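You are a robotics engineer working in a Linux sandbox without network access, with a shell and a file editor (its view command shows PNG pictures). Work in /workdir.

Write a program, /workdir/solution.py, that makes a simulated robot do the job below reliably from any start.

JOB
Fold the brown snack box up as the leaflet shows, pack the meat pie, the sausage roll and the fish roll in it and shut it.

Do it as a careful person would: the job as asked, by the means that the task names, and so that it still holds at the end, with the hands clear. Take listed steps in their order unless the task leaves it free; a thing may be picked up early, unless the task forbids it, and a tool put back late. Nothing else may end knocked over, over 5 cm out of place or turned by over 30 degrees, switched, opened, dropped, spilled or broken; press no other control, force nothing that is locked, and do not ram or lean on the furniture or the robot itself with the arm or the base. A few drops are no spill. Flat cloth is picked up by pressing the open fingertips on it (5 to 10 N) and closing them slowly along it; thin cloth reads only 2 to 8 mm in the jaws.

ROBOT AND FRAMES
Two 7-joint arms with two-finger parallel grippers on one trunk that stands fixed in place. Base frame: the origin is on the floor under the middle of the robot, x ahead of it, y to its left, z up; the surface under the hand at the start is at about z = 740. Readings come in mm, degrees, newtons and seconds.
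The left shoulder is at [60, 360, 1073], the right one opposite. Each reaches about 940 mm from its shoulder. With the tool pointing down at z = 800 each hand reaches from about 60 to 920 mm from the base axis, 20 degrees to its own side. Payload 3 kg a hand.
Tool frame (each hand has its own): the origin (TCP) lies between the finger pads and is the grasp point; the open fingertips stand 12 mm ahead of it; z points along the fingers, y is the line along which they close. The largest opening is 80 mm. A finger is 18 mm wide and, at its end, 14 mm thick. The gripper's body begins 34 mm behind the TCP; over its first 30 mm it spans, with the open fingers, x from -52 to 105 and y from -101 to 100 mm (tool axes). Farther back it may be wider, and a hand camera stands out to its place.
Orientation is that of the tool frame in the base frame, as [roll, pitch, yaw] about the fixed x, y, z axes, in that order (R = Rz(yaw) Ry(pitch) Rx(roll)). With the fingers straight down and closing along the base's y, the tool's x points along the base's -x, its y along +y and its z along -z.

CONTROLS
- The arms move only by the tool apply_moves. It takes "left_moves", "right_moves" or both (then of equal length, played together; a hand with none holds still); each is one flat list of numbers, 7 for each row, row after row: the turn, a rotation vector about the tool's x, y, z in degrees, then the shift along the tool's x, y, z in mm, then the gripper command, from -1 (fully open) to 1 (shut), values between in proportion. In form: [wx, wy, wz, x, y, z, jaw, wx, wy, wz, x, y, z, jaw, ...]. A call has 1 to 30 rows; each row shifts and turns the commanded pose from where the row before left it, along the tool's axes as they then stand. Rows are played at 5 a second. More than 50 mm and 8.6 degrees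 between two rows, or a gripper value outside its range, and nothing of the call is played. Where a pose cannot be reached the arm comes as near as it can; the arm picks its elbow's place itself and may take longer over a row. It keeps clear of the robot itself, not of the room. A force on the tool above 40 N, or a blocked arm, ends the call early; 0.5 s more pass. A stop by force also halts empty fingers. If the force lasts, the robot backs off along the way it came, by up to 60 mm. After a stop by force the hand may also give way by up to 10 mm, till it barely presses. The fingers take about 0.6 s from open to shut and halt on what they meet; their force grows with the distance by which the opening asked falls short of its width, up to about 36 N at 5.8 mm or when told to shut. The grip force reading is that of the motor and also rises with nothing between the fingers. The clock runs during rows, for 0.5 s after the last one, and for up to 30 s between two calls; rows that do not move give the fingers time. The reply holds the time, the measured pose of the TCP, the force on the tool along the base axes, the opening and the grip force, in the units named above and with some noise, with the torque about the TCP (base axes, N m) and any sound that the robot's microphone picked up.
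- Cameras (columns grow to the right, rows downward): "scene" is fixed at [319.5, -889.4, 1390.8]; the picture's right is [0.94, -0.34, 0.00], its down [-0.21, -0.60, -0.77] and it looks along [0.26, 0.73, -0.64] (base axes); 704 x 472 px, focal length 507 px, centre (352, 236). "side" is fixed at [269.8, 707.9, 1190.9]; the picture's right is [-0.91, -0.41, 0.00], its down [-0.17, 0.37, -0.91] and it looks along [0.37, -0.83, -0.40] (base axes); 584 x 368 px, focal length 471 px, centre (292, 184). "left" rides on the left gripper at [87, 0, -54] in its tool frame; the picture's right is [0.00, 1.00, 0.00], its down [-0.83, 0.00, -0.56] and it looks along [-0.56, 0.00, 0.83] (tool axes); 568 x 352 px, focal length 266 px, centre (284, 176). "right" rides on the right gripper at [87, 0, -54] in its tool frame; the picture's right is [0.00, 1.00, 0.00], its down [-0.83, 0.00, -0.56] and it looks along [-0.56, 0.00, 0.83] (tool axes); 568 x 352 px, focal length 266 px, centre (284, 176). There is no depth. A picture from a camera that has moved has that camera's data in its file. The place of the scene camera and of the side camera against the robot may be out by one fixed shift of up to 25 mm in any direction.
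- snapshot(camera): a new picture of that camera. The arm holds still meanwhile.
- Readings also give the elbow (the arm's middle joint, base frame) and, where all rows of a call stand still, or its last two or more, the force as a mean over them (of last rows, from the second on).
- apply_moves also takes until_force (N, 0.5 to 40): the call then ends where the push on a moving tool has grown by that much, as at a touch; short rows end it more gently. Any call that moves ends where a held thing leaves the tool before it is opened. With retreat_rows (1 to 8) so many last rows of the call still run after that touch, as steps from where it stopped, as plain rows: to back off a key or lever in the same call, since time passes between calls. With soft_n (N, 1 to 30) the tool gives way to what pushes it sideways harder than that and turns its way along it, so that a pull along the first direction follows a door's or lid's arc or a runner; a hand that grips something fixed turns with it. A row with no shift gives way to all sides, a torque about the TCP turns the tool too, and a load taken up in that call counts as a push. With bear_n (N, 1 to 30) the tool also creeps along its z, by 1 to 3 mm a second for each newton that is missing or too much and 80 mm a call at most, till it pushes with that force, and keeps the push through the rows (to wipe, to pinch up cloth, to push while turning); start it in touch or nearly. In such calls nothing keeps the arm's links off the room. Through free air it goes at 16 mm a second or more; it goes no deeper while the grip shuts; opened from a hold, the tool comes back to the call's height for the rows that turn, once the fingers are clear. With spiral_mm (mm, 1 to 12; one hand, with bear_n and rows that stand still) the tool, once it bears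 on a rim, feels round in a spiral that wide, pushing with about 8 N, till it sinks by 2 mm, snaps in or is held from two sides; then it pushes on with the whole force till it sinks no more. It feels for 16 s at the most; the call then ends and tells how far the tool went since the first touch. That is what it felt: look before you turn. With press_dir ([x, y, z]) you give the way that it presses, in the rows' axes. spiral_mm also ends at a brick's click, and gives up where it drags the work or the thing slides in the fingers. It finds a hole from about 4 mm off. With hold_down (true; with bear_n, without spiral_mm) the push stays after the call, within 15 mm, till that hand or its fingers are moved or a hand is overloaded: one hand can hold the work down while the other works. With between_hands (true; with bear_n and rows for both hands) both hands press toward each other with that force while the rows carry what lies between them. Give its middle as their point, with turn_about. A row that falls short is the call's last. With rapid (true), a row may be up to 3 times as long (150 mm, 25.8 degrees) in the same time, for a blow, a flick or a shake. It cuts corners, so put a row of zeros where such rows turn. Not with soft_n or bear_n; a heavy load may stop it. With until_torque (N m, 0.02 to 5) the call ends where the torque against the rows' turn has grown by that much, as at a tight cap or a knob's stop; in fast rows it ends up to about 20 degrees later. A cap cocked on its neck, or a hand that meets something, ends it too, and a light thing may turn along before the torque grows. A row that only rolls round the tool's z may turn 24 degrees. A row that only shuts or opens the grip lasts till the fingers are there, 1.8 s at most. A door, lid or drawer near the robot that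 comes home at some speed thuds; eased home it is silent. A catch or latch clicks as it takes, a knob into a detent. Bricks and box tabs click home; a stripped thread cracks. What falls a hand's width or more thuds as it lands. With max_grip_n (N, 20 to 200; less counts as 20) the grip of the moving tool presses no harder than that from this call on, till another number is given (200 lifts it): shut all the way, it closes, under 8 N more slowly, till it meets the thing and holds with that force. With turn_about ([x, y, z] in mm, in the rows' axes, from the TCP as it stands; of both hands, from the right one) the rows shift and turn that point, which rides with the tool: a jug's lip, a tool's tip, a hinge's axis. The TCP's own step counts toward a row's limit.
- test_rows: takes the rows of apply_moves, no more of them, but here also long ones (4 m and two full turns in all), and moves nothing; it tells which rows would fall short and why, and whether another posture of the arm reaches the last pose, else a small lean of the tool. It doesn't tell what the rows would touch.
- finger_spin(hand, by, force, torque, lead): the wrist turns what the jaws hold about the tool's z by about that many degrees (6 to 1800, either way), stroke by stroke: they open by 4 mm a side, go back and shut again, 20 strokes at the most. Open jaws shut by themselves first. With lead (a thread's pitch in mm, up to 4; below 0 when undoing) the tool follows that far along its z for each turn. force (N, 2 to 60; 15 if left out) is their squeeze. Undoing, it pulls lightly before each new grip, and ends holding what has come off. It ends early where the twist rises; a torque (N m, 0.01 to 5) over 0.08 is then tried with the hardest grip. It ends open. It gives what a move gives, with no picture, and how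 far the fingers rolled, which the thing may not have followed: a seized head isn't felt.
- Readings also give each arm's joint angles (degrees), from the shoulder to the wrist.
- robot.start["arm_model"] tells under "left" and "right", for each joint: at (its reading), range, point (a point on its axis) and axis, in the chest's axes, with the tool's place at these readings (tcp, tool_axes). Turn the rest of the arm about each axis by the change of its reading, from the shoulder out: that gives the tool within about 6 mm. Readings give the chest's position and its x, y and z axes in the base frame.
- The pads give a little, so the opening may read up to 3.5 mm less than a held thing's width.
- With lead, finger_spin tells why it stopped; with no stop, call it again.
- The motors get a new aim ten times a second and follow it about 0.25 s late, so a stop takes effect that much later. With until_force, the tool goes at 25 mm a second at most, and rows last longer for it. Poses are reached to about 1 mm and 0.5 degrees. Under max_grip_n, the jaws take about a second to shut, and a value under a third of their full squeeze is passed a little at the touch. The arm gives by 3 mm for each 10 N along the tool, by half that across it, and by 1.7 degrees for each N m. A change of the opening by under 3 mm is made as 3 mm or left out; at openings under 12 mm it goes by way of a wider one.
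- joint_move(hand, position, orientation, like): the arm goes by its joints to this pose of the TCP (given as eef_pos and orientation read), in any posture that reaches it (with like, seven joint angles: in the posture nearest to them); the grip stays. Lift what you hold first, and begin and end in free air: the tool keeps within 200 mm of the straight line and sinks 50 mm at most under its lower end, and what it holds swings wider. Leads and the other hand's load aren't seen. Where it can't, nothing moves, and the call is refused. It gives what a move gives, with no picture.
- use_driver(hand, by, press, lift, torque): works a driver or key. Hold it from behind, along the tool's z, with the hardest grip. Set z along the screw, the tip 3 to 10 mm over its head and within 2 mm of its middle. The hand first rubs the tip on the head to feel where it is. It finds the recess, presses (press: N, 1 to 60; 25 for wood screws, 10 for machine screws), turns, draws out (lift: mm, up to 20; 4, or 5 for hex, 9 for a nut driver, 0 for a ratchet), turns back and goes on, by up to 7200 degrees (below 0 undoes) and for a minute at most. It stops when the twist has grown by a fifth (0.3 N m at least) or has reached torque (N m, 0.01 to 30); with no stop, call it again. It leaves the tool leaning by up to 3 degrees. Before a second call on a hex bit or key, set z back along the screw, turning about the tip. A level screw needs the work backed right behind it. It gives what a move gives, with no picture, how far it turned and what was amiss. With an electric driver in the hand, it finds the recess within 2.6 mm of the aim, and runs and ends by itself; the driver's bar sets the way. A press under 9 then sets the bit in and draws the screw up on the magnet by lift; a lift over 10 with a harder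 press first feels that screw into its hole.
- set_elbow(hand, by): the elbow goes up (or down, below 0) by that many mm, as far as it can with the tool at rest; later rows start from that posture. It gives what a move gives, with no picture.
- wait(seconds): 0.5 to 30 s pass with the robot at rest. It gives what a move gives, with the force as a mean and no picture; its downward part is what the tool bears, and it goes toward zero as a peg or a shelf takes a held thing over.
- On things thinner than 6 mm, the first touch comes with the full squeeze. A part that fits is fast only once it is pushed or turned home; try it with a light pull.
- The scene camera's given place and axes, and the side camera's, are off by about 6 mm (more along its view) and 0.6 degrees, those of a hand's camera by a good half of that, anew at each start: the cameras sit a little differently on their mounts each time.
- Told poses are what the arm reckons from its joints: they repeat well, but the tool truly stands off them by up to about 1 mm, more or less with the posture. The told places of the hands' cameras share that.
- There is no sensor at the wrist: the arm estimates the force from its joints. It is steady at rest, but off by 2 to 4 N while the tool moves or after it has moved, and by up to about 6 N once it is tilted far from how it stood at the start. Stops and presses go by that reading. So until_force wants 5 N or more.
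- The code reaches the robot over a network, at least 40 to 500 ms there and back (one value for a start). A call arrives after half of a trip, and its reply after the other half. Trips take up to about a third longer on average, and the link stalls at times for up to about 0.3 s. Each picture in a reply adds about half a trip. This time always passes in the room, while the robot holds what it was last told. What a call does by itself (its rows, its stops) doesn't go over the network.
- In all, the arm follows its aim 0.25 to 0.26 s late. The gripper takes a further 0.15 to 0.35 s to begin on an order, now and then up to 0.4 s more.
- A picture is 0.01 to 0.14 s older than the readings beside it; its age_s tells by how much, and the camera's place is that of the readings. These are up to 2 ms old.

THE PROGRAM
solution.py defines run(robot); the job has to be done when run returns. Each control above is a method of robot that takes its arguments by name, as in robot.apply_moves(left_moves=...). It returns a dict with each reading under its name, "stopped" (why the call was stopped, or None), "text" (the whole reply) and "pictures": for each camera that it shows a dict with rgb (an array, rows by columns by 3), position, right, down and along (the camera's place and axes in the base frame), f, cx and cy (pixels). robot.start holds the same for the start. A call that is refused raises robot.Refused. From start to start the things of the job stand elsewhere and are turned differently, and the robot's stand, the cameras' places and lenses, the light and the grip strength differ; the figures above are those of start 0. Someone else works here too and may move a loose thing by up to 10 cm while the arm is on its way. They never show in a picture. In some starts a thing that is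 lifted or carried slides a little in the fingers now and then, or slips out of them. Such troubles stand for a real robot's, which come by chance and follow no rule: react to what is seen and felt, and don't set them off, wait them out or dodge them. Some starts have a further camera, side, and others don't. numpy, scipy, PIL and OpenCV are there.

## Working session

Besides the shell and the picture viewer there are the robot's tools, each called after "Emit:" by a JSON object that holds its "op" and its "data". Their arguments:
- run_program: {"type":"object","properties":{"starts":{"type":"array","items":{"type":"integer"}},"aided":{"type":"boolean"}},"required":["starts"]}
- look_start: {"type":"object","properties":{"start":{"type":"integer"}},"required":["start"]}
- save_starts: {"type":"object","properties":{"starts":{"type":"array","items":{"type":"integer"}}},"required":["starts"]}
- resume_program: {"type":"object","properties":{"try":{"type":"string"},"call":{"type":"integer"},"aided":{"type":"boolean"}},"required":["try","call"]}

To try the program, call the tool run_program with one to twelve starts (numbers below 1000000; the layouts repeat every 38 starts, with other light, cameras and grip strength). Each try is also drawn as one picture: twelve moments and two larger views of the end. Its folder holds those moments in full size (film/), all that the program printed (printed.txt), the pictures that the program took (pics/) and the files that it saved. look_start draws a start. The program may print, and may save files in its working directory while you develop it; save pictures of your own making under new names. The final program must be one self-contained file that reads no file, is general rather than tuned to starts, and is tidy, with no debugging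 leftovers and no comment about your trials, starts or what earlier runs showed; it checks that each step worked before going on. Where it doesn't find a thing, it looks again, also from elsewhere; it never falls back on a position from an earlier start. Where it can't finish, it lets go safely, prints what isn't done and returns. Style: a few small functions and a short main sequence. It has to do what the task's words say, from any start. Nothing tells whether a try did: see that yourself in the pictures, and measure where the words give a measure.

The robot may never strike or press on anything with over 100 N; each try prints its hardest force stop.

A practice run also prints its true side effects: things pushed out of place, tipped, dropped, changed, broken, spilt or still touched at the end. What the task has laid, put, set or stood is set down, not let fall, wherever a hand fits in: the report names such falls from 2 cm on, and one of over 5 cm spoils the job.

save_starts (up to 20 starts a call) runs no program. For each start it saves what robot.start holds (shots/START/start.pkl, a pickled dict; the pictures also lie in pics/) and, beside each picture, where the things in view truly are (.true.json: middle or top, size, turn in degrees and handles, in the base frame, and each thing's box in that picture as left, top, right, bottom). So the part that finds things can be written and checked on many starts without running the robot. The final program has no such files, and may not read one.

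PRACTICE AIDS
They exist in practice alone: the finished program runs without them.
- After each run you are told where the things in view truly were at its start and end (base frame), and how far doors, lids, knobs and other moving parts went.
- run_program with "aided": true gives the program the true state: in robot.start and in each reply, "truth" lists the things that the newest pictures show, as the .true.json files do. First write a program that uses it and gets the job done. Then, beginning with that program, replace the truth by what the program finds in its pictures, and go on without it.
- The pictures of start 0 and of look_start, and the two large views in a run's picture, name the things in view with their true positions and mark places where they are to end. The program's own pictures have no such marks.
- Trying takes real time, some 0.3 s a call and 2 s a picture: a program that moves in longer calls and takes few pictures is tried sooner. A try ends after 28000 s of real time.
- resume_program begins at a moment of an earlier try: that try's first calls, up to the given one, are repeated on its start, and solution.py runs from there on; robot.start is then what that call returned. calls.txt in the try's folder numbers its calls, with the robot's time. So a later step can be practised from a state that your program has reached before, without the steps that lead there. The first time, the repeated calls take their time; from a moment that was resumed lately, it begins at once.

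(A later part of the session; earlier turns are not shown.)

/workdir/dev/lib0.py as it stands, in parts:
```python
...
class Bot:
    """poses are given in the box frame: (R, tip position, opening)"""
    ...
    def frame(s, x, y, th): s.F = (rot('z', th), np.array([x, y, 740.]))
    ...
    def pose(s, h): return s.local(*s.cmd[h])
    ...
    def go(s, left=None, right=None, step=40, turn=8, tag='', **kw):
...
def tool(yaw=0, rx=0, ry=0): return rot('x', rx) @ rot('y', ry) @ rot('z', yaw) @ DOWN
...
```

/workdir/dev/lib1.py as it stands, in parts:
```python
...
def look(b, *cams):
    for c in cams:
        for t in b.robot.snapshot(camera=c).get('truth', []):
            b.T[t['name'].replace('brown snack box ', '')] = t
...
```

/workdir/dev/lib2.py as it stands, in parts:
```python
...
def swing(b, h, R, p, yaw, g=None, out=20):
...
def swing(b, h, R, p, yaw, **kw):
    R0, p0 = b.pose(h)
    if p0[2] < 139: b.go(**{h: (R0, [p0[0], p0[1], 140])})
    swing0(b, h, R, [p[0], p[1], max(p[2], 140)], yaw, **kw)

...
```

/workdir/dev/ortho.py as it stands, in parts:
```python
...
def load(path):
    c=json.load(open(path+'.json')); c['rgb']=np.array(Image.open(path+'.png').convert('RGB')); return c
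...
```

```bash
cd /workdir; cat dev/lib2.py; echo ------; cat dev/e26.py; echo -----; cat runs/071_start18/calls.txt | tail -40
```

```text
def about(w, o, axis, deg, share=1.0):
    R, p, g = w; o = np.array(o, float)
    return rot(axis, deg*share) @ R, o + rot(axis, deg) @ (np.array(p, float)-o), g
def drag(b, h, x, y, th, at=(0, -40), press=3):
    R = tool(0)
    b.go(**{h: [(R, [*at, 60], 80), (R, [*at, 8], 80)]})
    b.go(**{h: (R, [*at, 3.5-press], 80)}, step=0.8); b.log([h], 'pressed')
    b.frame(x, y, th)
    b.go(**{h: (R, [*at, 3.5-press], 80)}, step=5, turn=2); b.log([h], 'dragged')
    lift(b, h)
def sweep2(b, h, E, start, top, dwell=20, floor=10):
    def P(a, bite=10):
        R, p, g = E.on(a, 25, bite); p[2] = max(p[2], floor-3.8); return R, p, g
    R, p, g = P(start); out = E.Q @ [22, 0, 0]
    b.go(**{h: [(R, p+out+[0, 0, 50], 0), (R, p+out, 0)]})
    b.go(**{h: [P(a) for a in list(range(start, 125, 5))+list(range(125, top, 3))+[top]]}, step=5)
    b.still(h, dwell)
    b.log(HANDS); show(b, 'swept', h)
    b.go(**{h: [E.on(a, 25, 10) for a in range(top-8, 70, -8)]+[E.put(35, 90, 25)]}, step=12)
    show(b, 'rest', h)
def tip(b, h, R, x, y, o, axis, deg, share=1.0, z=32):
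    b.go(**{h: [(R, [x, y, 85], 36), (R, [x, y, z], 36)]})
    b.go(**{h: [(R, [x, y, z], 0)]*5})
    w = (R, [x, y, z], 0); n = int(abs(deg)//3)
    way = [about(w, o, axis, deg*k/n, share) for k in range(n+1)]
    b.go(**{h: way+[way[-1]]*15}); b.log(HANDS); show(b, 'tipped', 'scene', h)
    b.go(**{h: way[::-1]+[(R, [x, y, z], 36)]*4+[(R, [x, y, 90], 36)]})
def ear2(b, h, sx, sy, yaw, top=140, dwell=15):
    def P(a, r=40, z=14, off=11):
        c, s_ = cs(a); d = np.array([-sx*s_, sy*c]); n = np.array([sx*c, sy*s_])
        p = np.array([91.5*sx, 93.2*sy]) + r*d + off*n
        return (tool(yaw), [p[0], p[1], z], 0)
    b.go(**{h: [P(0, z=80, off=45), P(0, off=45)]})
    b.go(**{h: [P(a) for a in list(range(-16, top, 8))+[top]]}, step=8)
    b.still(h, dwell); b.log([h]); show(b, 'ear', h)
    b.go(**{h: [P(a) for a in range(top-12, 65, -12)]+[P(65, z=80)]}, step=20)
    show(b, 'rest', h)
def ok(b, left=None, right=None):
    import re
    ways = {h: ([w] if isinstance(w, tuple) else w) for h, w in (('left', left), ('right', right)) if w is not None}
    t = b.robot.test_rows(**b.rows(b.plan(ways, 1e4, 1e4)))['text']
    m = re.findall(r'(other arm|itself|joint|reach)[^;]*?; short by ([\d.]+)', t)
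    return 'ok' if 'short' not in t else (m[:2] or t[:200])
def push(b, h, x, y, th):
    R = tool(0)
    b.go(right=[(R, [165, -76, 60], 80), (R, [165, -76, 5], 80)])
    b.go(right=(R, [165, -76, -1], 80), step=0.8)
    z = b.local(*b.meas(h))[1][2]+0.3
    b.go(right=[(R, [165, -76, z], 80), (R, [153.7, -76, z], 80)], step=6)
    b.frame(x, y, th)
    b.go(right=[(R, [153.7, -76, z], 80), (R, [160, -76, z+5], 80)], step=10)
    lift(b, h, 60)

def swing(b, h, R, p, yaw, g=None, out=20):
    Rw, pw = b.world(R, p); s = 1 if h == 'right' else -1
    az = np.degrees(np.arctan2(s*pw[1]+360, pw[0]-60)); th = np.degrees(np.arctan2(b.F[0][1, 0], b.F[0][0, 0]))
    like = [az-out, 25, out, 115, -10, 70, az-s*(yaw+th)]
    t0 = b.r['clock']
    b.r = b.robot.joint_move(hand=h, position=[float(v) for v in pw], orientation=[float(v) for v in Rot.from_matrix(Rw).as_euler('xyz', degrees=True)], like=[float(v) for v in like])
    b.cmd = {k: b.meas(k) for k in HANDS}
    print(f"swing {h} {b.r['clock']-t0:.1f}s", np.array(b.r[h+'_joint angles']), b.r[h+'_elbow'], b.meas(h)[1]-pw, b.r['text'].split('\n')[0][:150])

def ear3(b, h, sx, sy, yaw, a0=-16, top=143, r=41, z=29):
    o = (91.5*sx, 93.2*sy, 0)
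    def P(a, g, z=z): return tool(yaw+sx*sy*(a*0.88+4)), about((tool(yaw), [o[0], o[1]+sy*r, z], g), o, 'z', a*sx*sy)[1], g
    b.go(**{h: [P(a0, 40, 85), P(a0, 40)]})
    b.go(**{h: [P(a0, 0)]*4+[P(a, 0) for a in np.linspace(a0, top, 21)[1:]]})
    b.still(h, 15); b.log(HANDS); show(b, 'ear', h, 'scene')
    b.go(**{h: [P(a, 0) for a in np.linspace(top, 85, 9)[1:]]+[P(85, 24)]*3+[P(85, 24, 85)]})
    show(b, 'rest', h, 'scene')

def side(yaw, y, z, lean, g=0, corner=9, x=0):
    """closed fingers, long axis along X; (y, z) is the tip corner on the -y (corner=9) or +y (corner=-9) side; lean>0: top toward +y"""
    R = rot('x', -lean); return R @ tool(yaw), np.array([x, y, z]) + R @ [0, corner, 0], g

def fork(yaw, y, z, lean, g, x=0):
    """long axis along Y; (y, z) is the middle of the -y finger's tip; lean>0: top toward +y"""
    R = rot('x', -lean); return R @ tool(yaw), np.array([x, y, z]) + R @ [0, g/2+7, 0], g

def jaws(yaw, y, z, lean, g, x=0):
    """long axis along Y; (y, z) is the inner tip corner of the +y finger; lean>0: top toward +y"""
    R = rot('x', -lean); return R @ tool(yaw), np.array([x, y, z]) + R @ [0, -g/2, 0], g
def chain(al, ph, d, n=0):
    """point on the inner wall, d from its hinge, n off its outer face"""
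    h3 = min(ph, max(ph/2, 80)) if ph < 160 else ph/2
    p = np.array([96.5, 1.35]) + 53*np.array(cs(al)) + 6.8*np.array(cs(al+ph-h3)) + d*np.array(cs(al+ph))
    return p + n*np.array(cs(al+ph-90))

def hold(b, h, R, x, y, press=9, g=0):
    d = 9*abs(R[2, 0]) + (14+g/2)*abs(R[2, 1])
    b.go(**{h: [(R, [x, y, 70], g), (R, [x, y, 20+d], g), (R, [x, y, 10+d], g), (R, [x, y, 6+d], g)] + [(R, [x, y, z+d], g) for z in np.arange(5, 4.4-press, -0.8)]})

def hold(b, h, R, x, y, press=9, g=0):
    d = 9*abs(R[2, 0]) + (14+g/2)*abs(R[2, 1])
    b.go(**{h: [(R, [x, y, 70], g), (R, [x, y, 30+d], g), (R, [x, y, 15+d], g)]}); b.log([h], 'above')
    b.go(**{h: [(R, [x, y, z+d], g) for z in (11, 8, 6)]}); b.log([h], 'near')
    b.go(**{h: [(R, [x, y, z+d], g) for z in np.arange(5, 4.4-press, -0.8)]}); b.log([h], 'held')

def hold(b, h, R, x, y, press=9, g=0):
    d = 9*abs(R[2, 0]) + (14+g/2)*abs(R[2, 1])
    b.go(**{h: [(R, [x, y, 70], g), (R, [x, y, 30+d], g), (R, [x, y, 15+d], g)]+[(R, [x, y, z+d], g) for z in (10, 7)]+[(R, [x, y, z+d], g) for z in np.arange(5, 4.4-press, -0.8)]}); b.log([h], 'held')
def sync(b, h, dz=30):
    lift(b, h, dz); b.cmd[h] = b.meas(h)

def jawpath(p, q, yaw=0, dg=4, dl=4, dp=4):
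    p, q = np.array(p, float), np.array(q, float); d = np.abs(q-p)
    n = int(np.ceil(max(d[3]/dg, d[2]/dl, np.hypot(d[0], d[1])/dp, 1)))
    if d[3] > 0: n = max(1, int(d[3]//3.2)) if d[3]/n < 3.2 else n
    return [jaws(yaw, *(p+(q-p)*k/n)) for k in range(1, n+1)]

def brief(b, tag, h='left', names=('front wall', 'wall top', 'inner wall', 'right side', 'left side', 'right front ear'), cams=('side', 'left')):
    look(b, *cams); B = b.T['brown snack box']; T = b.T
    print(tag, ' '.join(f"{''.join(w[0] for w in k.split())}={T[k]['now']:.0f}" for k in names if k in T), B['centre'], B['tilt'], 'L', np.array(b.r['left_force']), 'R', np.array(b.r['right_force']), b.r[h+'_opening'], b.r[h+'_finger_force'])
def crease_top(b):
    swing(b, 'left', tool(-90), [35, 156, 100], -90)
    swing(b, 'right', tool(90), [-94, -62, 120], 90)
    hold(b, 'left', tool(-90), 35, 157, press=6)
    tip(b, 'right', tool(90), -93.5, -62, (0, 149.5, 1.35), 'x', -45, 0.25, z=35)
    lift(b, 'left'); refresh(b); show(b, 'creased')
def far_side(b):
    RP = tool(180, ry=20)
    swing(b, 'right', RP, [108, -75, 100], 180)
    b.go(left=(tool(-90), [-94.5, 70, 100], 36))
    hold(b, 'right', RP, 108, -75, press=4)
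    tip(b, 'left', tool(-90), -94.5, 70, (91.5, 0, 1.35), 'y', 44, 0.55, z=38)
    lift(b, 'right'); refresh(b); show(b, 'creased')
    RH = tool(0, rx=-12)
    b.go(left=(RH, [-25, 35, 100], 0), right=Edge(91.5, -35, 0, 180, 53.2).put(80, 80, 25))
    hold(b, 'left', RH, -25, 35, press=8)
    sweep2(b, 'right', Edge(91.5, -35, 0, 180, 53.2), 15, 158)
    lift(b, 'left', 100); refresh(b)
def ears(b):
    swing(b, 'left', tool(-90), [0, 185, 140], -90)
    b.go(right=(tool(90), [100, -140, 100], 40))
    hold(b, 'left', tool(-90), 0, 185, press=7)
    for sx in (1, -1): ear3(b, 'right', sx, -1, 90, top=156, r=45, z=25)
    lift(b, 'left', 100); refresh(b)
    b.go(right=[(tool(90), [0, -180, 100], 0)])
    hold(b, 'right', tool(90), 0, -180, press=7)
    for sx in (1, -1): ear3(b, 'left', sx, 1, -90, top=156, r=45, z=25)
    lift(b, 'right', 100); refresh(b); show(b, 'end')

def low(R, g=0): return 9*abs(R[2, 0]) + (14+g/2)*abs(R[2, 1])
def hover(R, x, y): return [(R, [x, y, z+low(R)], 0) for z in (70, 30, 15, 10, 7)]
def down(R, x, y, press=6): return [(R, [x, y, z+low(R)], 0) for z in [5.6, 4.8, 4, 3.2, 2.4]+list(np.linspace(2.4, 3.5-press, 4)[1:])]
def up(R, x, y): return [(R, [x, y, z+low(R)], 0) for z in (2, 7)]
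def ear4(b, h, o, H, sx, sy, yaw, a0=-16, top=156, r=45, z=25):
    c = (91.5*sx, 93.2*sy, 0)
    def P(a, g, z=z): return tool(yaw+sx*sy*(a*0.88+4)), about((tool(yaw), [c[0]+2*sx, c[1]+sy*r, z], g), c, 'z', a*sx*sy)[1], g
    b.go(**{h: [P(a0, 40, 85), P(a0, 40), P(a0, 0), P(a0, 0)]})
    b.go(**{o: down(*H)})
    b.go(**{h: [P(a, 0) for a in np.linspace(a0, top, 21)[1:]]+[P(top, 0)]*15+[P(a, 0) for a in np.linspace(top, 85, 9)[1:]]})
    b.go(**{h: [P(85, 24), P(85, 24), P(85, 24, 85)], o: up(*H)})
def ears(b):
    H = (tool(-90), 0, 185)
    swing(b, 'left', tool(-90), [0, 185, 140], -90)
    b.go(right=(tool(90), [100, -140, 100], 40), left=hover(*H))
    for sx in (1, -1): ear4(b, 'right', 'left', H, sx, -1, 90)
    lift(b, 'left', 100); refresh(b)
    H = (tool(90), 0, -180)
    b.go(right=[(tool(90), [0, -180, 100], 0)]+hover(*H))
    for sx in (1, -1): ear4(b, 'left', 'right', H, sx, 1, -90)
    lift(b, 'right', 100); refresh(b); show(b, 'end')

def tilt(b, h, R, p, o, H, press, c, axis, deg, share):
    x, y, z = p
    b.go(**{h: [(R, p-50*R[:, 2], 36), (R, p, 36), (R, p, 0), (R, p, 0)]})
    b.go(**{o: down(*H, press)})
    n = int(abs(deg)//3); way = [about((R, p, 0), c, axis, deg*k/n, share) for k in range(n+1)]
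    b.go(**{h: way[1:]+[way[-1]]*15}); b.log(HANDS); show(b, 'tipped', 'scene', h)
    k = n*2//5
    b.go(**{h: way[:k:-1]+[way[k]]*3+way[k::-1]+[(R, p, 36), (R, p, 36), (R, p-55*R[:, 2], 36)], o: [b.pose(o)]*(n-k)+up(*H)+[(H[0], [H[1], H[2], 40], 0)]})
def crease_top(b):
    H = (tool(-90), 35, 157); R = tool(90, rx=20)
    swing(b, 'left', H[0], [35, 157, 100], -90)
    swing(b, 'right', R, [-94, -85, 110], 90)
    b.go(left=hover(*H))
    tilt(b, 'right', R, np.array([-93.5, -58, 35]), 'left', H, 5, (0, 149.5, 1.35), 'x', -48, 0.7)
    lift(b, 'left'); refresh(b); show(b, 'creased')
def far_side(b):
    H = (tool(180, ry=20), 108, -75)
    swing(b, 'right', H[0], [108, -75, 100], 180)
    b.go(left=(tool(-90, ry=-4), [-97, 70, 100], 36), right=hover(*H))
    tilt(b, 'left', tool(-90, ry=-4), np.array([-94, 70, 38]), 'right', H, 4, (91.5, 0, 1.35), 'y', 44, 0.65)
    lift(b, 'right'); refresh(b); show(b, 'creased')
    RH = tool(0, rx=-12)
    b.go(left=(RH, [-25, 35, 100], 0), right=Edge(91.5, -35, 0, 180, 53.2).put(80, 80, 25))
    hold(b, 'left', RH, -25, 35, press=8)
    sweep2(b, 'right', Edge(91.5, -35, 0, 180, 53.2), 15, 158)
    lift(b, 'left', 100); refresh(b)
def ears(b):
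    H = (tool(90), 0, -180)
    swing(b, 'left', tool(-90), [60, 150, 140], -90)
    b.go(right=[(tool(90), [0, -180, 100], 0)]+hover(*H))
    for sx in (1, -1): ear4(b, 'left', 'right', H, sx, 1, -90)
    lift(b, 'right', 100); refresh(b); show(b, 'front')
    H = (tool(-90, rx=-10), 0, 134)
    b.go(right=(tool(90), [100, -140, 100], 40), left=[(H[0], [0, 140, 100], 0)]+hover(*H))
    for sx in (1, -1): ear4(b, 'right', 'left', H, sx, -1, 90)
    lift(b, 'left', 100); refresh(b); show(b, 'end')

swing0 = swing
def swing(b, h, R, p, yaw, **kw):
    R0, p0 = b.pose(h)
    if p0[2] < 139: b.go(**{h: (R0, [p0[0], p0[1], 140])})
    swing0(b, h, R, [p[0], p[1], max(p[2], 140)], yaw, **kw)

import re
def go2(s, left=None, right=None, step=40, turn=8, tag='', **kw):
    ways = {h: ([w] if isinstance(w, tuple) else w) for h, w in (('left', left), ('right', right)) if w is not None}
    plan = s.plan(ways, step, turn); meant = {h: (*s.cmd[h], s.open[h]) for h in HANDS}; stops = 0
    while plan:
        chunk, plan = plan[:30], plan[30:]
        s.r = s.robot.apply_moves(**s.rows(chunk), **kw); t = s.r['text']
        for h in chunk[-1]: s.cmd[h] = chunk[-1][h][:2]; s.open[h] = chunk[-1][h][2]
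        bad = s.r['stopped'] or 'hand out of reach' in t or 'now the measured' in t or 'bear_n' in kw
        if bad or s.verbose or 'heard' in t or 'click' in t: s.log(HANDS if bad else ways, tag)
        if bad:
            s.cmd = {h: s.meas(h) for h in HANDS}; stops += 1
            if 'held thing left' in t and stops < 5:
                k = int(re.search(r'stopped in row (\d+)', t).group(1))
                plan = [{**meant, **c} for c in chunk[k-1:]+plan]; continue
            if s.strict: raise SystemExit
            break
    return s.r
Bot.go = go2

LN = ('back wall', 'lid', 'lid flap', 'right lid wing', 'left lid wing')
def lb(b, tag, h='right', cams=('scene', 'side')): brief(b, tag, h, LN, cams)
def lidpt(al, s, m=0): c, sn = cs(al); return np.array([-96.6-s*c+m*sn, 1.35+s*sn+m*c])
def back_up(b):
    G = (tool(0), np.array([0, 93.1, 17.]), 0); E = Edge(0, -96.6, -90, 90, 280.4)
    R, p, g = E.on(7, 30, 20)
    b.go(left=[(tool(0), [0, 93.1, 90], 36), (tool(0), G[1], 36), G, G], right=[(R, p+[0, -35, 90], 0), (R, p+[0, -35, 3], 0)])
    b.go(left=[about(G, (0, 97.85, 0), 'x', -a) for a in (2, 4, 6, 7.5, 7.5)]); lb(b, 'tilted')
    b.go(right=(R, p, 0), step=8)
    b.go(left=[about(G, (0, 97.85, 0), 'x', -a) for a in (6, 4, 2, 0)]+[(G[0], G[1]-[0, 0, z], 0) for z in (1, 2, 3, 4, 5)]); lb(b, 'down')
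    for lo, hi in ((7, 15), (15, 25), (25, 50), (50, 92)):
        b.go(right=[E.on(a, 30, 20) for a in np.linspace(lo, hi, int((hi-lo)/2.5)+1)[1:]]); lb(b, f'a{hi}')
    b.still('right', 10)
    b.go(right=[E.on(a, 30, 20) for a in range(88, 38, -5)]); lb(b, 'rest')
def flap(b, a0=50):
    def G(al, ph, g=0, up=0):
        y, z = lidpt(al, 236) + (24+up)*np.array([-cs(al+ph)[0], cs(al+ph)[1]])
        return tool(0, rx=90-al-ph), np.array([0, y, z]), g
    R, p = b.pose('right')
    b.go(right=[(R, p+[0, -20, 70], 80), G(a0, 0, 80, 60), G(a0, 0, 80), G(a0, 0), G(a0, 0)]); lb(b, 'gripped')
    for lo, hi in ((0, .25), (.25, .6), (.6, 1)):
        b.go(right=[G(a0-(a0-8)*t, 122*t) for t in np.arange(lo, hi+.001, .025)[1:]]); lb(b, f't{hi}')
    b.still('right', 12)
    b.go(right=[G(8, ph) for ph in range(115, 70, -8)]+[G(8, 75, 50)]*3); lb(b, 'open')
    b.go(right=[G(8, 75, 50, 60), (tool(0), [0, -330, 220], 50)]); lb(b, 'rest')
def lb(b, tag, h='right', cams=('scene', 'side')):
    b.T = {k: v for k, v in b.T.items() if k == 'brown snack box'}; look(b, *cams); T = b.T
    loc = lambda k: np.round(b.F[0].T @ (np.array(T[k]['centre'])-b.F[1])).astype(int)
    print(tag, ' '.join(f"{''.join(w[0] for w in k.split())}={T[k]['now']:.0f}" + (str(loc(k)[1:]) if k in LN[:3] else '') for k in LN+('right back ear', 'left back ear') if k in T), loc('brown snack box'), T['brown snack box']['tilt'], 'L', np.round(b.r['left_force']), 'R', np.round(b.r['right_force']))
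GS = (tool(-90, rx=-12), np.array([-91.5, 50, 32.]), 0)
def grip_side(b):
    R, p, _ = GS
    swing(b, 'left', R, p+[0, 20, 100], -90)
    b.go(left=[(R, p-55*R[:, 2], 30), (R, p, 30), GS, GS])
def side_down(b, d=5): b.go(left=[(GS[0], GS[1]-[0, 0, z], 0) for z in np.arange(1, d+.1)])
def ear_sweep(b, sx, top=170):
    def P(a, z=36):
        c, s_ = cs(a); q = np.array([91.5*sx, -93.2]) + 46*np.array([-sx*s_, -c]) + 1.35*np.array([sx*c, -s_]) - [14*sx, 9]
        return tool(90, rx=12), np.array([q[0], q[1], z]), 0
    b.go(right=[P(62, 90), P(62)]+[P(a) for a in np.linspace(62, top, 15)[1:]]+[P(top)]*15); lb(b, 'swept', cams=('scene', 'side', 'right'))
    b.go(right=[P(a) for a in np.linspace(top, 86, 7)[1:]]+[P(86, 90)]); lb(b, 'rest', cams=('scene', 'side', 'right'))
def back_up(b):
    G = GS; E = Edge(0, -96.6, -90, 90, 280.4)
    R, p, g = E.on(7, 30, 20)
    b.go(right=[(R, p+[0, -35, 90], 0), (R, p+[0, -35, 3], 0)])
    b.go(left=[about(G, (0, 97.85, 0), 'x', -a) for a in (0, 2, 4, 6, 8, 8)]); lb(b, 'tilted')
    b.go(right=(R, p, 0), step=8)
    b.go(left=[about(G, (0, 97.85, 0), 'x', -a) for a in (6, 4, 2, 0)]); side_down(b, 6); lb(b, 'down')
    for lo, hi in ((7, 15), (15, 25), (25, 50), (50, 92)):
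        b.go(right=[E.on(a, 30, 20) for a in np.linspace(lo, hi, int((hi-lo)/2.5)+1)[1:]]); lb(b, f'a{hi}')
    b.still('right', 10)
    b.go(right=[E.on(a, 30, 20) for a in range(88, 38, -5)]); lb(b, 'rest')
def shift_box(b, x, y, th):
    b.go(left=(GS[0], GS[1]+[0, 0, 1.5], 0)); b.frame(x, y, th)
    b.go(left=[(GS[0], GS[1]+[0, 0, 1.5], 0), GS], step=15, turn=3)
def back_up(b):
    G = GS; E = Edge(0, -96.6, -90, -90, 280.4)
    def P(a): return E.on(a, np.interp(a, [25, 70], [55, 20]), 22)
    R, p, g = P(9)
    swing(b, 'right', tool(-90, rx=30), p+[0, -35, 110], -90)
    b.go(right=[(R, p+[0, -35, 60], 0), (R, p+[0, -35, 3], 0)])
    b.go(left=[about(G, (0, 97.85, 0), 'x', -a) for a in (0, 2, 4, 6, 8, 8)]); lb(b, 'tilted')
    b.go(right=(R, p, 0), step=8)
    b.go(left=[about(G, (0, 97.85, 0), 'x', -a) for a in (6, 4, 2, 0)]); side_down(b, 6)
    for lo, hi in ((9, 25), (25, 50), (50, 93)):
        b.go(right=[P(a) for a in np.linspace(lo, hi, int((hi-lo)/2.5)+1)[1:]]); lb(b, f'a{hi}')
    b.still('right', 10)
    R, p, g = P(60)
    b.go(right=[P(a) for a in range(88, 59, -5)]+[(R, p+[0, -90, 0], 0), (R, p+[0, -90, 70], 0)]); lb(b, 'rest')
def flap(b, a0=50):
    def G(al, ph, g=0, up=0):
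        y, z = lidpt(al, 236) + (24+up)*np.array([-cs(al+ph)[0], cs(al+ph)[1]])
        return tool(0, rx=90-al-ph), np.array([0, y, z]), g
    b.go(right=[G(a0, 0, 80, 70), G(a0, 0, 80), G(a0, 0), G(a0, 0)]); lb(b, 'gripped')
    for lo, hi in ((0, .25), (.25, .6), (.6, 1)):
        b.go(right=[G(a0-(a0-6)*t, 115*t) for t in np.arange(lo, hi+.001, .025)[1:]]); lb(b, f't{hi}')
    b.still('right', 12)
    b.go(right=[G(6+(115-ph)/3, ph) for ph in range(107, 66, -8)]+[G(22, 67, 50)]*3); lb(b, 'open')
    b.go(right=[G(22, 67, 50, 90)]); lb(b, 'rest')
def lid_fold(b, E, RH, hx, hy, ry, top=170, press=8, a0=36):
    s = -96.6-hy; d = low(RH)
    def H(al): y, z = lidpt(al, s, 1.35); return RH, np.array([hx, y, z+d+1]), 0
    def P(a):
        R, p, g = E.on(a, 25, 10); p[2] = max(p[2], 6.2); return R, p, g
    R, p, g = P(15); out = E.Q @ [25, 0, 0]
    swing(b, 'left', RH, H(a0)[1]+[0, 0, 60], ry[0]); swing(b, 'right', tool(ry[1]), p+out+[0, 0, 170], ry[1])
    b.go(left=[H(a) for a in np.linspace(a0, 9, 10)]); lb(b, 'hover')
    b.go(right=[(E.put(0, 0, 12)[0], p+out+[0, 0, 60], 0), (R, p+out+[0, 0, 15], 0), (R, p+out/2, 0), (R, p, 0)])
    b.go(left=[H(a) for a in np.linspace(9, 1, 9)[1:]]+[(RH, [hx, hy, z+d], 0) for z in np.arange(5, 4.4-press, -0.8)]); lb(b, 'pressed')
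    b.go(right=[P(a) for a in list(range(15, 125, 5))+list(range(125, top, 3))+[top]], step=5)
    b.still('right', 15); lb(b, 'swept', cams=('scene', 'side', 'right'))
    b.go(right=[E.on(a, 25, 10) for a in range(top-8, 80, -8)]+[E.put(30, 80, 15), E.put(70, 160, 0)], step=25)
    b.go(left=[H(a) for a in (0, 2, 6, 12, 20, 28, a0)]+[(RH, H(a0)[1]+[0, 0, 70], 0)]); lb(b, 'rest')
def let_side(b):
    R, p, _ = GS
    b.go(left=[GS, (R, p, 30), (R, p, 30), (R, p-70*R[:, 2], 30)])
def lid_fold(b, E, RH, hx, hy, ry, top=170, press=8, a0=36, o='left', h='right'):
    s = -96.6-hy; d = low(RH)
    def H(al): y, z = lidpt(al, s, 1.35); return RH, np.array([hx, y, z+d+1]), 0
    def P(a):
        R, p, g = E.on(a, 25, 10); p[2] = max(p[2], 6.2); return R, p, g
    R, p, g = P(15); out = E.Q @ [25, 0, 0]
    swing(b, h, tool(ry[1]), p+out+[0, 0, 170], ry[1]); swing(b, o, RH, H(a0)[1]+[0, 0, 60], ry[0])
    b.go(**{o: [H(a) for a in np.linspace(a0, 9, 10)]})
    b.go(**{h: [(E.put(0, 0, 12)[0], p+out+[0, 0, 60], 0), (R, p+out+[0, 0, 15], 0), (R, p+out/2, 0), (R, p, 0)]})
    b.go(**{o: [H(a) for a in np.linspace(9, 1, 9)[1:]]+[(RH, [hx, hy, z+d], 0) for z in np.arange(5, 4.4-press, -0.8)]}); lb(b, 'pressed')
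    b.go(**{h: [P(a) for a in list(range(15, 125, 5))+list(range(125, top, 3))+[top]]}, step=5)
    b.still(h, 15); b.log(HANDS); lb(b, 'swept', cams=('scene', 'side', h))
    b.go(**{h: [E.on(a, 25, 10) for a in range(top-8, 80, -8)]+[E.put(30, 70, 20), E.put(70, 70, 15)]}, step=25)
    b.go(**{o: [H(a) for a in (0, 2, 6, 12, 20, 28, a0)]+[(RH, H(a0)[1]+[0, 0, 70], 0)]}); lb(b, 'rest')
def jm(b, h, R, p, like):
    R0, p0 = b.pose(h)
    if p0[2] < 139: b.go(**{h: (R0, [p0[0], p0[1], 140])})
    Rw, pw = b.world(R, p); t0 = b.r['clock']
    b.r = b.robot.joint_move(hand=h, position=[float(v) for v in pw], orientation=[float(v) for v in Rot.from_matrix(Rw).as_euler('xyz', degrees=True)], like=[float(v) for v in like])
    b.cmd = {k: b.meas(k) for k in HANDS}
    print(f"jm {h} {b.r['clock']-t0:.1f}s", np.array(b.r[h+'_joint angles']), b.r[h+'_elbow'])
def lid_fold(b, E, RH, hx, hy, ry, top=170, press=8, a0=36, o='left', h='right', like=None):
    s = -96.6-hy; d = low(RH)
    def H(al): y, z = lidpt(al, s, 1.35); return RH, np.array([hx, y, z+d+1]), 0
    def P(a):
        R, p, g = E.on(a, 25, 10); p[2] = max(p[2], 6.2); return R, p, g
    R, p, g = P(15); out = E.Q @ [25, 0, 0]
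    if like: swing(b, o, RH, [20, -20, 220], ry[0]); lift(b, h, 80); jm(b, h, tool(ry[1]), [-100,-300,230], like); b.go(**{h:[(tool(ry[1]), p+out+[-15, 0, 130], 0), (E.put(0, 0, 12)[0], p+out+[-15, 0, 60], 0)]}); lb(b,'jm'); b.go(**{o:(RH, H(a0)[1]+[0, 0, 60], 0)})
    else: swing(b, h, tool(ry[1]), p+out+[0, 0, 170], ry[1])
    if not like: swing(b, o, RH, H(a0)[1]+[0, 0, 60], ry[0])
    b.go(**{o: [H(a) for a in np.linspace(a0, 9, 10)]})
    b.go(**{h: [(E.put(0, 0, 12)[0], p+out+[0, 0, 60], 0), (R, p+out+[0, 0, 15], 0), (R, p+out/2, 0), (R, p, 0)]})
    b.go(**{o: [H(a) for a in np.linspace(9, 1, 9)[1:]]+[(RH, [hx, hy, z+d], 0) for z in np.arange(5, 4.4-press, -0.8)]}); lb(b, 'pressed'); print(b.r[h+'_joint angles'])
    b.go(**{h: [P(a) for a in list(range(15, 125, 5))+list(range(125, top, 3))+[top]]}, step=5)
    b.still(h, 15); b.log(HANDS); lb(b, 'swept', cams=('scene', 'side', h)); print(b.r[h+'_joint angles'])
    b.go(**{h: [E.on(a, 25, 10) for a in range(top-8, 80, -8)]+[E.put(30, 70, 20), E.put(70, 70, 15)]}, step=25)
    b.go(**{o: [H(a) for a in (0, 2, 6, 12, 20, 28, a0)]+[(RH, H(a0)[1]+[0, 0, 70], 0)]}); lb(b, 'rest')
def lid_fold(b, E, RH, hx, hy, ry, top=170, press=8, a0=36, o='left', h='right', leans=(25, 25), dy=0, like=None):
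    s = -96.6-hy; d = low(RH); J = lambda t: print(t, np.round(b.r[h+'_joint angles']), np.round(b.r[o+'_joint angles']))
    def H(al): y, z = lidpt(al, s, 1.35); return RH, np.array([hx, y, z+d+1]), 0
    def P(a):
        R, p, g = E.on(a, np.interp(a, [60, 150], leans), 10); p[2] = max(p[2], 6.2); p[1] += np.interp(a, [30, 90], [0, dy]); return R, p, g
    R, p, g = P(15); out = E.Q @ [20, 0, 0]
    swing(b, o, RH, [hx, -20, 220], ry[0]); (jm(b, h, tool(ry[1]), p+[0, 0, 220], like) if like else swing(b, h, tool(ry[1]), p+[0, 0, 220], ry[1]))
    b.go(**{h: [(tool(ry[1]), p+out+[0, 0, 130], 0), (R, p+out+[0, 0, 15], 0)]}); J('out')
    b.go(**{o: [(RH, H(a0)[1]+[0, 0, 60], 0)]+[H(a) for a in np.linspace(a0, 9, 10)]})
    b.go(**{h: [(R, p+out/2, 0), (R, p, 0)]})
    b.go(**{o: [H(a) for a in np.linspace(9, 1, 9)[1:]]+[(RH, [hx, hy, z+d], 0) for z in np.arange(5, 4.4-press, -0.8)]}); lb(b, 'pressed'); J('')
    for lo, hi in ((15, 90), (90, top)):
        b.go(**{h: [P(a) for a in np.linspace(lo, hi, 21)[1:]]}, step=5); J(hi)
    b.still(h, 15); b.log(HANDS); lb(b, 'swept', cams=('scene', 'side', h)); J('')
    b.go(**{h: [P(a) for a in range(top-8, 80, -8)]+[E.put(30, 70, 10), E.put(70, 100, 0)]}, step=25)
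    b.go(**{o: [H(a) for a in (0, 2, 6, 12, 20, 28, a0)]+[(RH, H(a0)[1]+[0, 0, 70], 0)]}); lb(b, 'rest'); J('')
def lidface(a4, a5, s, m=0):
    """point on the lid's outer face (m further out), s from its hinge"""
    c, sn = cs(a4); C, S = cs(a4+a5)
    return np.array([-96.6-53*c - s*C - (1.35+m)*S, 1.35+53*sn + s*S - (1.35+m)*C])
def close(b, sx=1, s=150):
    R = tool(-90, rx=-35); p = np.array([91.5*sx, 58, 34.])
    swing(b, 'left', tool(-90, rx=-12), [p[0], 100, 180], -90)
    b.go(left=[(R, p-60*R[:, 2], 30), (R, p, 30), (R, p, 0), (R, p, 0)]+[(R, p-[0, 0, z], 0) for z in (1, 2, 3)])
    E = Edge(0, -96.6, -90, -90, 236)
    def P(a): return E.on(a, np.interp(a, [25, 70], [55, 20]), 30)
    R1, p1, g = P(17)
    swing(b, 'right', tool(-90, rx=30), p1+[0, -60, 150], -90)
    b.go(right=[(R1, p1+[0, -60, 40], 0), (R1, p1+[0, -50, 0], 0), P(17)])
    b.go(right=[P(a) for a in np.linspace(17, 90, 25)[1:]]); lb(b, 'up', cams=('scene', 'side', 'right'))
    def Q(a5, s=s, m=0): y, z = lidface(90, a5, s, m); return side(-90, y, z, -20, corner=-9)
    b.go(right=[Q(a) for a in np.linspace(0, 40, 14)]); lb(b, '40', cams=('scene', 'side', 'right'))
    b.go(left=[(R, p, 0), (R, p, 24), (R, p, 24), (R, p-50*R[:, 2], 24), (R, p-50*R[:, 2]+[0, 120, 30], 24)]); lb(b, 'free', cams=('scene', 'side', 'right', 'left'))
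    for lo, hi in ((40, 65), (65, 73), (73, 79), (79, 85), (85, 91)):
        b.go(right=[Q(a) for a in np.linspace(lo, hi, int((hi-lo)/1.5)+1)[1:]]); lb(b, str(hi), cams=('scene', 'side', 'left'))
    b.still('right', 15)
    b.go(right=[Q(91, m=m) for m in (3, 6, 10, 20, 40, 80, 120)]); lb(b, 'off', cams=('scene', 'side', 'left'))
    b.still('right', 25); lb(b, 'later', cams=('scene', 'side', 'left'))
------
def run(robot):
    b = Bot(robot); b.frame(499, 2, 38.3); b.strict = True
    lift(b, 'left', 60); lift(b, 'right', 130); b.go(left=(tool(180), [-60, 60, 230], 0), right=(tool(0), [-250, -400, 230], 0))
    grip_side(b); shift_box(b, 510, -30, 0); let_side(b); lift(b, 'left', 60); refresh(b)
    close(b)
-----
311 492.5 s joint_move
312 497.5 s joint_move
313 499.5 s apply_moves
314 503.4 s apply_moves
315 504.6 s apply_moves
316 510.0 s apply_moves
317 510.1 s snapshot
318 510.3 s snapshot
319 515.0 s apply_moves
320 519.6 s apply_moves
321 523.2 s apply_moves
322 523.3 s snapshot
323 523.5 s snapshot
324 523.6 s snapshot
325 527.4 s apply_moves
326 529.8 s apply_moves
327 529.9 s snapshot
328 530.0 s snapshot
329 531.5 s apply_moves
330 533.5 s apply_moves
331 535.7 s apply_moves
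332 538.7 s joint_move
333 541.3 s apply_moves
334 542.1 s apply_moves
335 545.5 s apply_moves
336 547.6 s apply_moves
337 549.0 s apply_moves
338 549.1 s snapshot
339 549.3 s snapshot
340 549.5 s snapshot
341 549.7 s snapshot
342 551.4 s joint_move
343 555.0 s apply_moves
344 559.1 s joint_move
345 561.3 s apply_moves
346 566.8 s apply_moves
347 566.9 s snapshot
348 567.1 s snapshot
349 567.2 s snapshot
350 570.5 s apply_moves
```

```bash
cd /workdir; python - <<'E'
import json
T=json.load(open('shots/18/pics/000_scene.true.json')) if __import__('os').path.exists('shots/18/pics/000_scene.true.json') else None
import glob
print(glob.glob('shots/18/*'), glob.glob('shots/18/pics/*'))
for t in T['things']:
    if 'snack box ' not in t['name']: print(t)
E
cat dev/handprof.py | head -40
```

```text
['shots/18/start.pkl', 'shots/18/pics'] ['shots/18/pics/000_scene.png', 'shots/18/pics/000_left.json', 'shots/18/pics/000_left.png', 'shots/18/pics/000_side.true.json', 'shots/18/pics/000_scene.json', 'shots/18/pics/000_scene.true.json', 'shots/18/pics/000_right.true.json', 'shots/18/pics/000_right.png', 'shots/18/pics/000_left.true.json', 'shots/18/pics/000_side.json', 'shots/18/pics/000_right.json', 'shots/18/pics/000_side.png']
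{'name': 'brown snack box', 'centre': [546.0, -108.0, 741.0], 'size': [183.0, 193.0, 3.0], 'yaw': 180.0, 'tilt': 0, 'foot_top_z': [740.0, 743.0], 'box': [277, 232, 400, 328]}
{'name': 'meat pie', 'centre': [449.0, 214.0, 753.0], 'size': [112.0, 57.0, 26.0], 'yaw': 61.0, 'tilt': 0, 'foot_top_z': [740.0, 766.0], 'box': [211, 193, 237, 228]}
{'name': 'sausage roll', 'centre': [597.0, 192.0, 753.0], 'size': [105.0, 38.0, 27.0], 'yaw': 77.0, 'tilt': 0, 'foot_top_z': [740.0, 767.0], 'box': [269, 172, 296, 205]}
{'name': 'fish roll', 'centre': [654.0, 291.0, 752.0], 'size': [115.0, 30.0, 25.0], 'yaw': 3.0, 'tilt': 0, 'foot_top_z': [740.0, 765.0], 'box': [259, 147, 294, 172]}
import sys; sys.path.insert(0,'dev')
from ortho import *
def view(n,tcp,res=0.3):
    c=load(f'runs/004_start0/pics/{n}_right')
    c['position']=np.array(c['position'])+14*np.array(c['along'])
    Z,X=np.meshgrid(np.arange(200,-30,-res),np.arange(-125,125,res),indexing='ij')
    P=np.stack([tcp[0]+X,np.full_like(X,tcp[1]),tcp[2]+Z],-1)
    uv=project(c,P).astype(np.float32)-0.5
    im=cv2.remap(c['rgb'],uv[...,0],uv[...,1],cv2.INTER_CUBIC).copy()
    for z in range(-20,200,20):
        r=int((200-z)/res); cv2.line(im,(0,r),(im.shape[1],r),(255,255,0),1); cv2.putText(im,str(z),(2,r-2),0,0.45,(255,0,0))
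    for x in range(-120,125,20):
        r=int((x+125)/res); cv2.line(im,(r,0),(r,im.shape[0]),(255,255,0),1); cv2.putText(im,str(x),(r+1,14),0,0.4,(255,0,0))
    return im
Image.fromarray(np.hstack([view('005',(559.7,199.8,949.5)),view('007',(560,200.5,949.9))])).save('dev/t.png')
```

View /workdir/shots/18/pics/000_left.png

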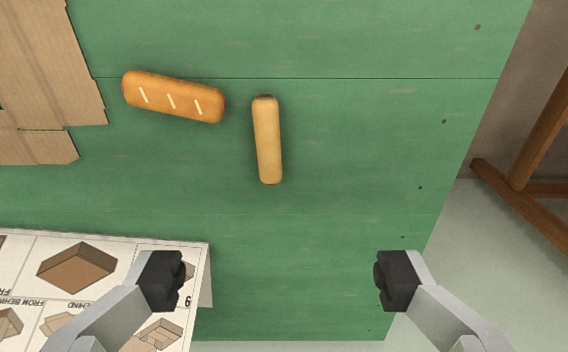

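```bash
cd /workdir; cat > dev/e27.py <<'E'
def run(robot):
    b = Bot(robot); b.frame(509.8, -29.8, 0); b.strict = True
    look(b, 'scene', 'side')
    for n in ('fish roll', 'sausage roll', 'meat pie'): print(n, b.T[n]['centre'], b.T[n]['yaw'])
    b.go(left=(b.pose('left')[0], [0, 150, 200], 80))
    for n in ('fish roll', 'sausage roll', 'meat pie'):
        t = b.T[n]; c = np.array(t['centre'])-b.F[1]; yaw = (t['yaw']+180) % 180-180
        if yaw < -150: yaw += 180
        w = t['size'][1]
        swing(b, 'left', tool(yaw), [c[0], c[1], 140], yaw)
        R = tool(yaw); p = np.array([c[0], c[1], 8])
        b.go(left=[(R, p+[0, 0, 60], w+18), (R, p, w+18), (R, p, w+18)])
        for g in np.arange(w+9, w-14, -3.1):
            b.go(left=[(R, p, g)]*3); print(n, round(g, 1), b.r['left_opening'], b.r['left_finger_force'], b.r['left_force'], b.r['text'].split('\n')[0][:80])
            if b.r['left_finger_force'] > 6: break
        w0 = robot.wait(seconds=1); print('before', w0['left_force'], w0['left_opening'], w0['left_finger_force'])
        b.go(left=[(R, p+[0, 0, 5], g), (R, p+[0, 0, 15], g)]); look(b, 'left'); print(b.T[n]['centre'])
        w0 = robot.wait(seconds=1); print('after', w0['left_force'], w0['left_opening'], w0['left_finger_force'])
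        b.go(left=[(R, p+[0, 0, 5], g), (R, p, g), (R, p, w+18), (R, p, w+18), (R, p+[0, 0, 100], w+18)]); look(b, 'left')
E
cat dev/lib0.py dev/lib1.py dev/lib2.py dev/e27.py > solution.py
```

```text
(no output)
```

Emit:
{"op": "resume_program", "data": {"try": "071_start18", "call": 341, "aided": true}}

```text
start 18: the program ran to its end; ended at 557 s after 5 calls; force stops 1, the hardest at 40 N; side effects: sn fish broken; picture: runs/072_start18/film.png
truly, at the start (base frame, mm): brown snack box middle [546.0, -108.0, 741.0], turned 180.0 degrees; meat pie middle [449.0, 214.0, 753.0], turned 61.0 degrees; brown snack box inside top [546.0, -110.0, 743.0], turned 180.0 degrees; sausage roll middle [597.0, 192.0, 753.0], turned 77.0 degrees; fish roll middle [654.0, 291.0, 752.0], turned 3.0 degrees; brown snack box right side middle [428.0, -107.0, 741.0], turned to 0.0 degrees (shut 90.0, open 0.0); brown snack box front wall middle [547.0, 15.0, 741.0], turned to -0.0 degrees (shut 90.0, open 0.0); brown snack box right front ear middle [429.0, 15.0, 741.0], turned to -0.0 degrees (shut 90.0, open 0.0); brown snack box back wall middle [545.0, -231.0, 741.0], turned to -0.0 degrees (shut 90.0, open 0.0); brown snack box inner wall middle [547.0, 75.0, 741.0], turned to -0.0 degrees (shut 90.0, open 0.0); brown snack box wall top middle [547.0, 45.0, 741.0], turned to -0.0 degrees (shut 90.0, open 0.0); brown snack box left side middle [664.0, -109.0, 741.0], turned to 0.0 degrees (shut 90.0, open 0.0); brown snack box right back ear middle [427.0, -230.0, 741.0], turned to 0.0 degrees (shut 90.0, open 0.0); brown snack box left front ear middle [665.0, 14.0, 741.0], turned to -0.0 degrees (shut 90.0, open 0.0); brown snack box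 left back ear middle [663.0, -231.0, 741.0], turned to 0.0 degrees (shut 90.0, open 0.0); brown snack box lid middle [544.0, -349.0, 741.0], turned to 0.0 degrees (shut 90.0, open 0.0)
truly, at the end (base frame, mm): brown snack box middle [510.0, -30.0, 741.0], turned 180.0 degrees; meat pie middle [449.0, 214.0, 753.0], turned 61.0 degrees; brown snack box inside top [510.0, -31.0, 743.0], turned 180.0 degrees; sausage roll middle [597.0, 192.0, 753.0], turned 77.0 degrees; fish roll middle [698.0, 360.0, 750.0], turned -1.0 degrees; brown snack box lid flap middle [510.0, -334.0, 850.0], turned to 96.7 degrees (shut 90.0, open 0.0); brown snack box left front ear middle [572.0, 64.0, 768.0], turned to 89.6 degrees (shut 90.0, open 0.0); brown snack box front wall middle [510.0, 67.0, 768.0], turned to 89.5 degrees (shut 90.0, open 0.0); brown snack box left lid wing middle [596.0, -256.0, 817.0], turned to 93.2 degrees (shut 90.0, open 0.0); brown snack box wall top middle [510.0, 64.0, 795.0], turned to 85.2 degrees (shut 90.0, open 0.0); brown snack box inner wall middle [510.0, 60.0, 769.0], turned to 94.0 degrees (shut 90.0, open 0.0); brown snack box lid middle [510.0, -260.0, 797.0], turned to -2.1 degrees (shut 90.0, open 0.0); brown snack box right lid wing middle [424.0, -256.0, 817.0], turned to 92.5 degrees (shut 90.0, open 0.0); brown snack box left side middle [602.0, -30.0, 768.0], turned to 89.8 degrees (shut 90.0, open 0.0); brown snack box back wall middle [510.0, -151.0, 752.0], turned to 23.7 degrees (shut 90.0, open 0.0); brown snack box right side middle [419.0, -30.0, 768.0], turned to 90.1 degrees (shut 90.0, open 0.0)
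truly, parts that move: brown snack box right side turns from 90 (shut) to 0 (open) degrees: 0 at the start, 0 to 90.1 on the way, 90.1 at the end; brown snack box front wall turns from 90 (shut) to 0 (open) degrees: -0 at the start, -0 to 89.5 on the way, 89.5 at the end; brown snack box right front ear turns from 90 (shut) to 0 (open) degrees: -0 at the start, -0 to -0 on the way, -0 at the end; brown snack box back wall turns from 90 (shut) to 0 (open) degrees: -0 at the start, -0 to 23.7 on the way, 23.7 at the end; brown snack box inner wall turns from 90 (shut) to 0 (open) degrees: -0 at the start, -0 to 94 on the way, 94 at the end; brown snack box wall top turns from 90 (shut) to 0 (open) degrees: -0 at the start, -0 to 85.2 on the way, 85.2 at the end; brown snack box left side turns from 90 (shut) to 0 (open) degrees: 0 at the start, 0 to 89.8 on the way, 89.8 at the end; brown snack box right back ear turns from 90 (shut) to 0 (open) degrees: 0 at the start, 0 to 98.1 on the way, 98.1 at the end
fish roll [654.0, 291.0, 752.0] 3.0
sausage roll [597.0, 192.0, 753.0] 77.0
meat pie [449.0, 214.0, 753.0] 61.0
swing left 3.3s [-35.8  30.7  44.5 115.2 -29.7  46.   29.1] [266.2, 437.0, 1314.9] [ 0.3 -0.2 -0.3] clock: 555.3
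[557.0]  L p[149.8 320.9  19.7] e[ 5.6  0.1 11.7] F[-1.4 -1.6 -1.1] op 47.9 0.0 R p[  40.8 -437.4  229.8] e[-0.2 -0.2  0. ] F[ 0.4 -0.8 -1. ] op 0.0 20.5 stopped in row 5 (left hand): the force on the tool passed its limit at 40 N (the readings are from after the stop); the commanded pose is now the measured one
```

View /workdir/runs/072_start18/film.png

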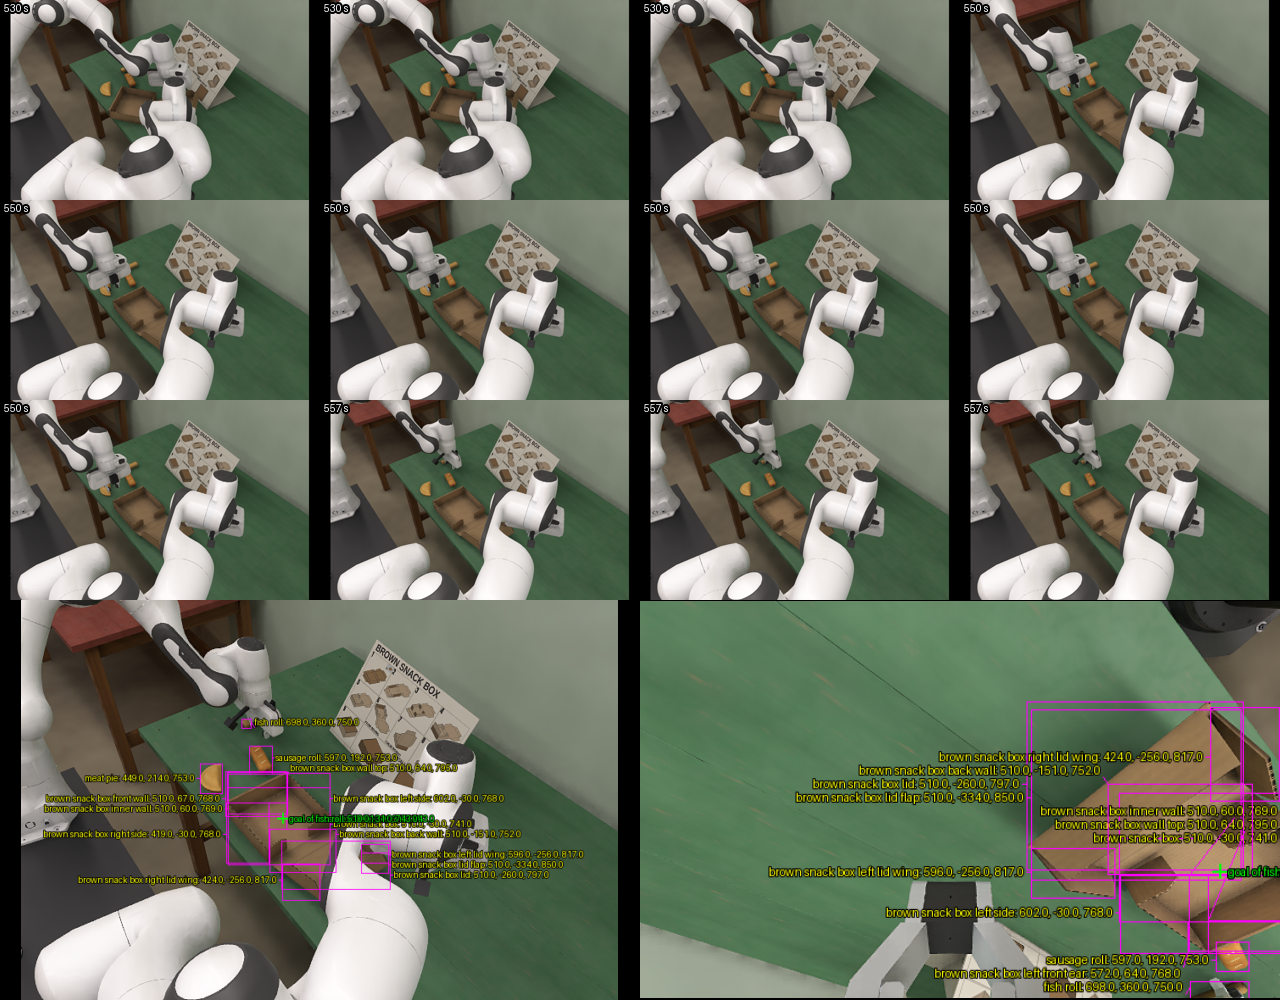

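```bash
cd /workdir; ls runs/072_start18 runs/072_start18/film runs/072_start18/pics | head -60; tail -8 runs/072_start18/calls.txt
```

```text
runs/072_start18:
calls.txt
film
film.png
pics
printed.txt
solution.py

runs/072_start18/film:
00_530s.png
01_530s.png
02_530s.png
03_550s.png
04_550s.png
05_550s.png
06_550s.png
07_550s.png
08_550s.png
09_557s.png
10_557s.png
11_557s.png

runs/072_start18/pics:
398_right.json
398_right.png
399_scene.json
399_scene.png
400_side.json
400_side.png
339 549.3 s snapshot
340 549.5 s snapshot
341 549.7 s snapshot
342 549.8 s snapshot
343 550.0 s snapshot
344 552.0 s apply_moves
345 555.3 s joint_move
346 557.0 s apply_moves
```

```bash
cd /workdir; cat > dev/e27.py <<'E'
def run(robot):
    b = Bot(robot); b.frame(509.8, -29.8, 0); b.strict = True
    look(b, 'scene', 'side')
    b.go(left=(b.pose('left')[0], [0, 150, 200], 80))
    for n in ('fish roll', 'sausage roll', 'meat pie'):
        for k, z in enumerate((140, 80, 45)):
            t = b.T[n]; c = np.array(t['centre'])-b.F[1]; yaw = (t['yaw']+180) % 180-180
            if yaw < -150: yaw += 180
            w = t['size'][1]; R = tool(yaw); p = np.array([c[0], c[1], 8])
            if k == 0: swing(b, 'left', tool(yaw), [c[0], c[1], 140], yaw)
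            else: b.go(left=(R, [c[0], c[1], z], 80))
            look(b, 'left'); print(n, z, b.T[n]['centre'], b.T[n]['yaw'])
        b.go(left=[(R, p+[0, 0, 37], w+18), (R, p, w+18), (R, p, w+18)], until_force=6)
        for g in np.arange(w+9, w-14, -3.1):
            b.go(left=[(R, p, g)]*3); print(n, round(g, 1), b.r['left_opening'], b.r['left_finger_force'], b.r['left_force'], b.r['text'].split('\n')[0][:80])
            if b.r['left_finger_force'] > 6: break
        w0 = robot.wait(seconds=1); print('before', w0['left_force'], w0['left_opening'], w0['left_finger_force'])
        b.go(left=[(R, p+[0, 0, 5], g), (R, p+[0, 0, 15], g)]); look(b, 'left'); print(b.T[n]['centre'])
        w0 = robot.wait(seconds=1); print('after', w0['left_force'], w0['left_opening'], w0['left_finger_force'])
        b.go(left=[(R, p+[0, 0, 5], g), (R, p, g), (R, p, w+18), (R, p, w+18), (R, p+[0, 0, 100], w+18)]); look(b, 'left')
E
cat dev/lib0.py dev/lib1.py dev/lib2.py dev/e27.py > solution.py
```

```text
(no output)
```

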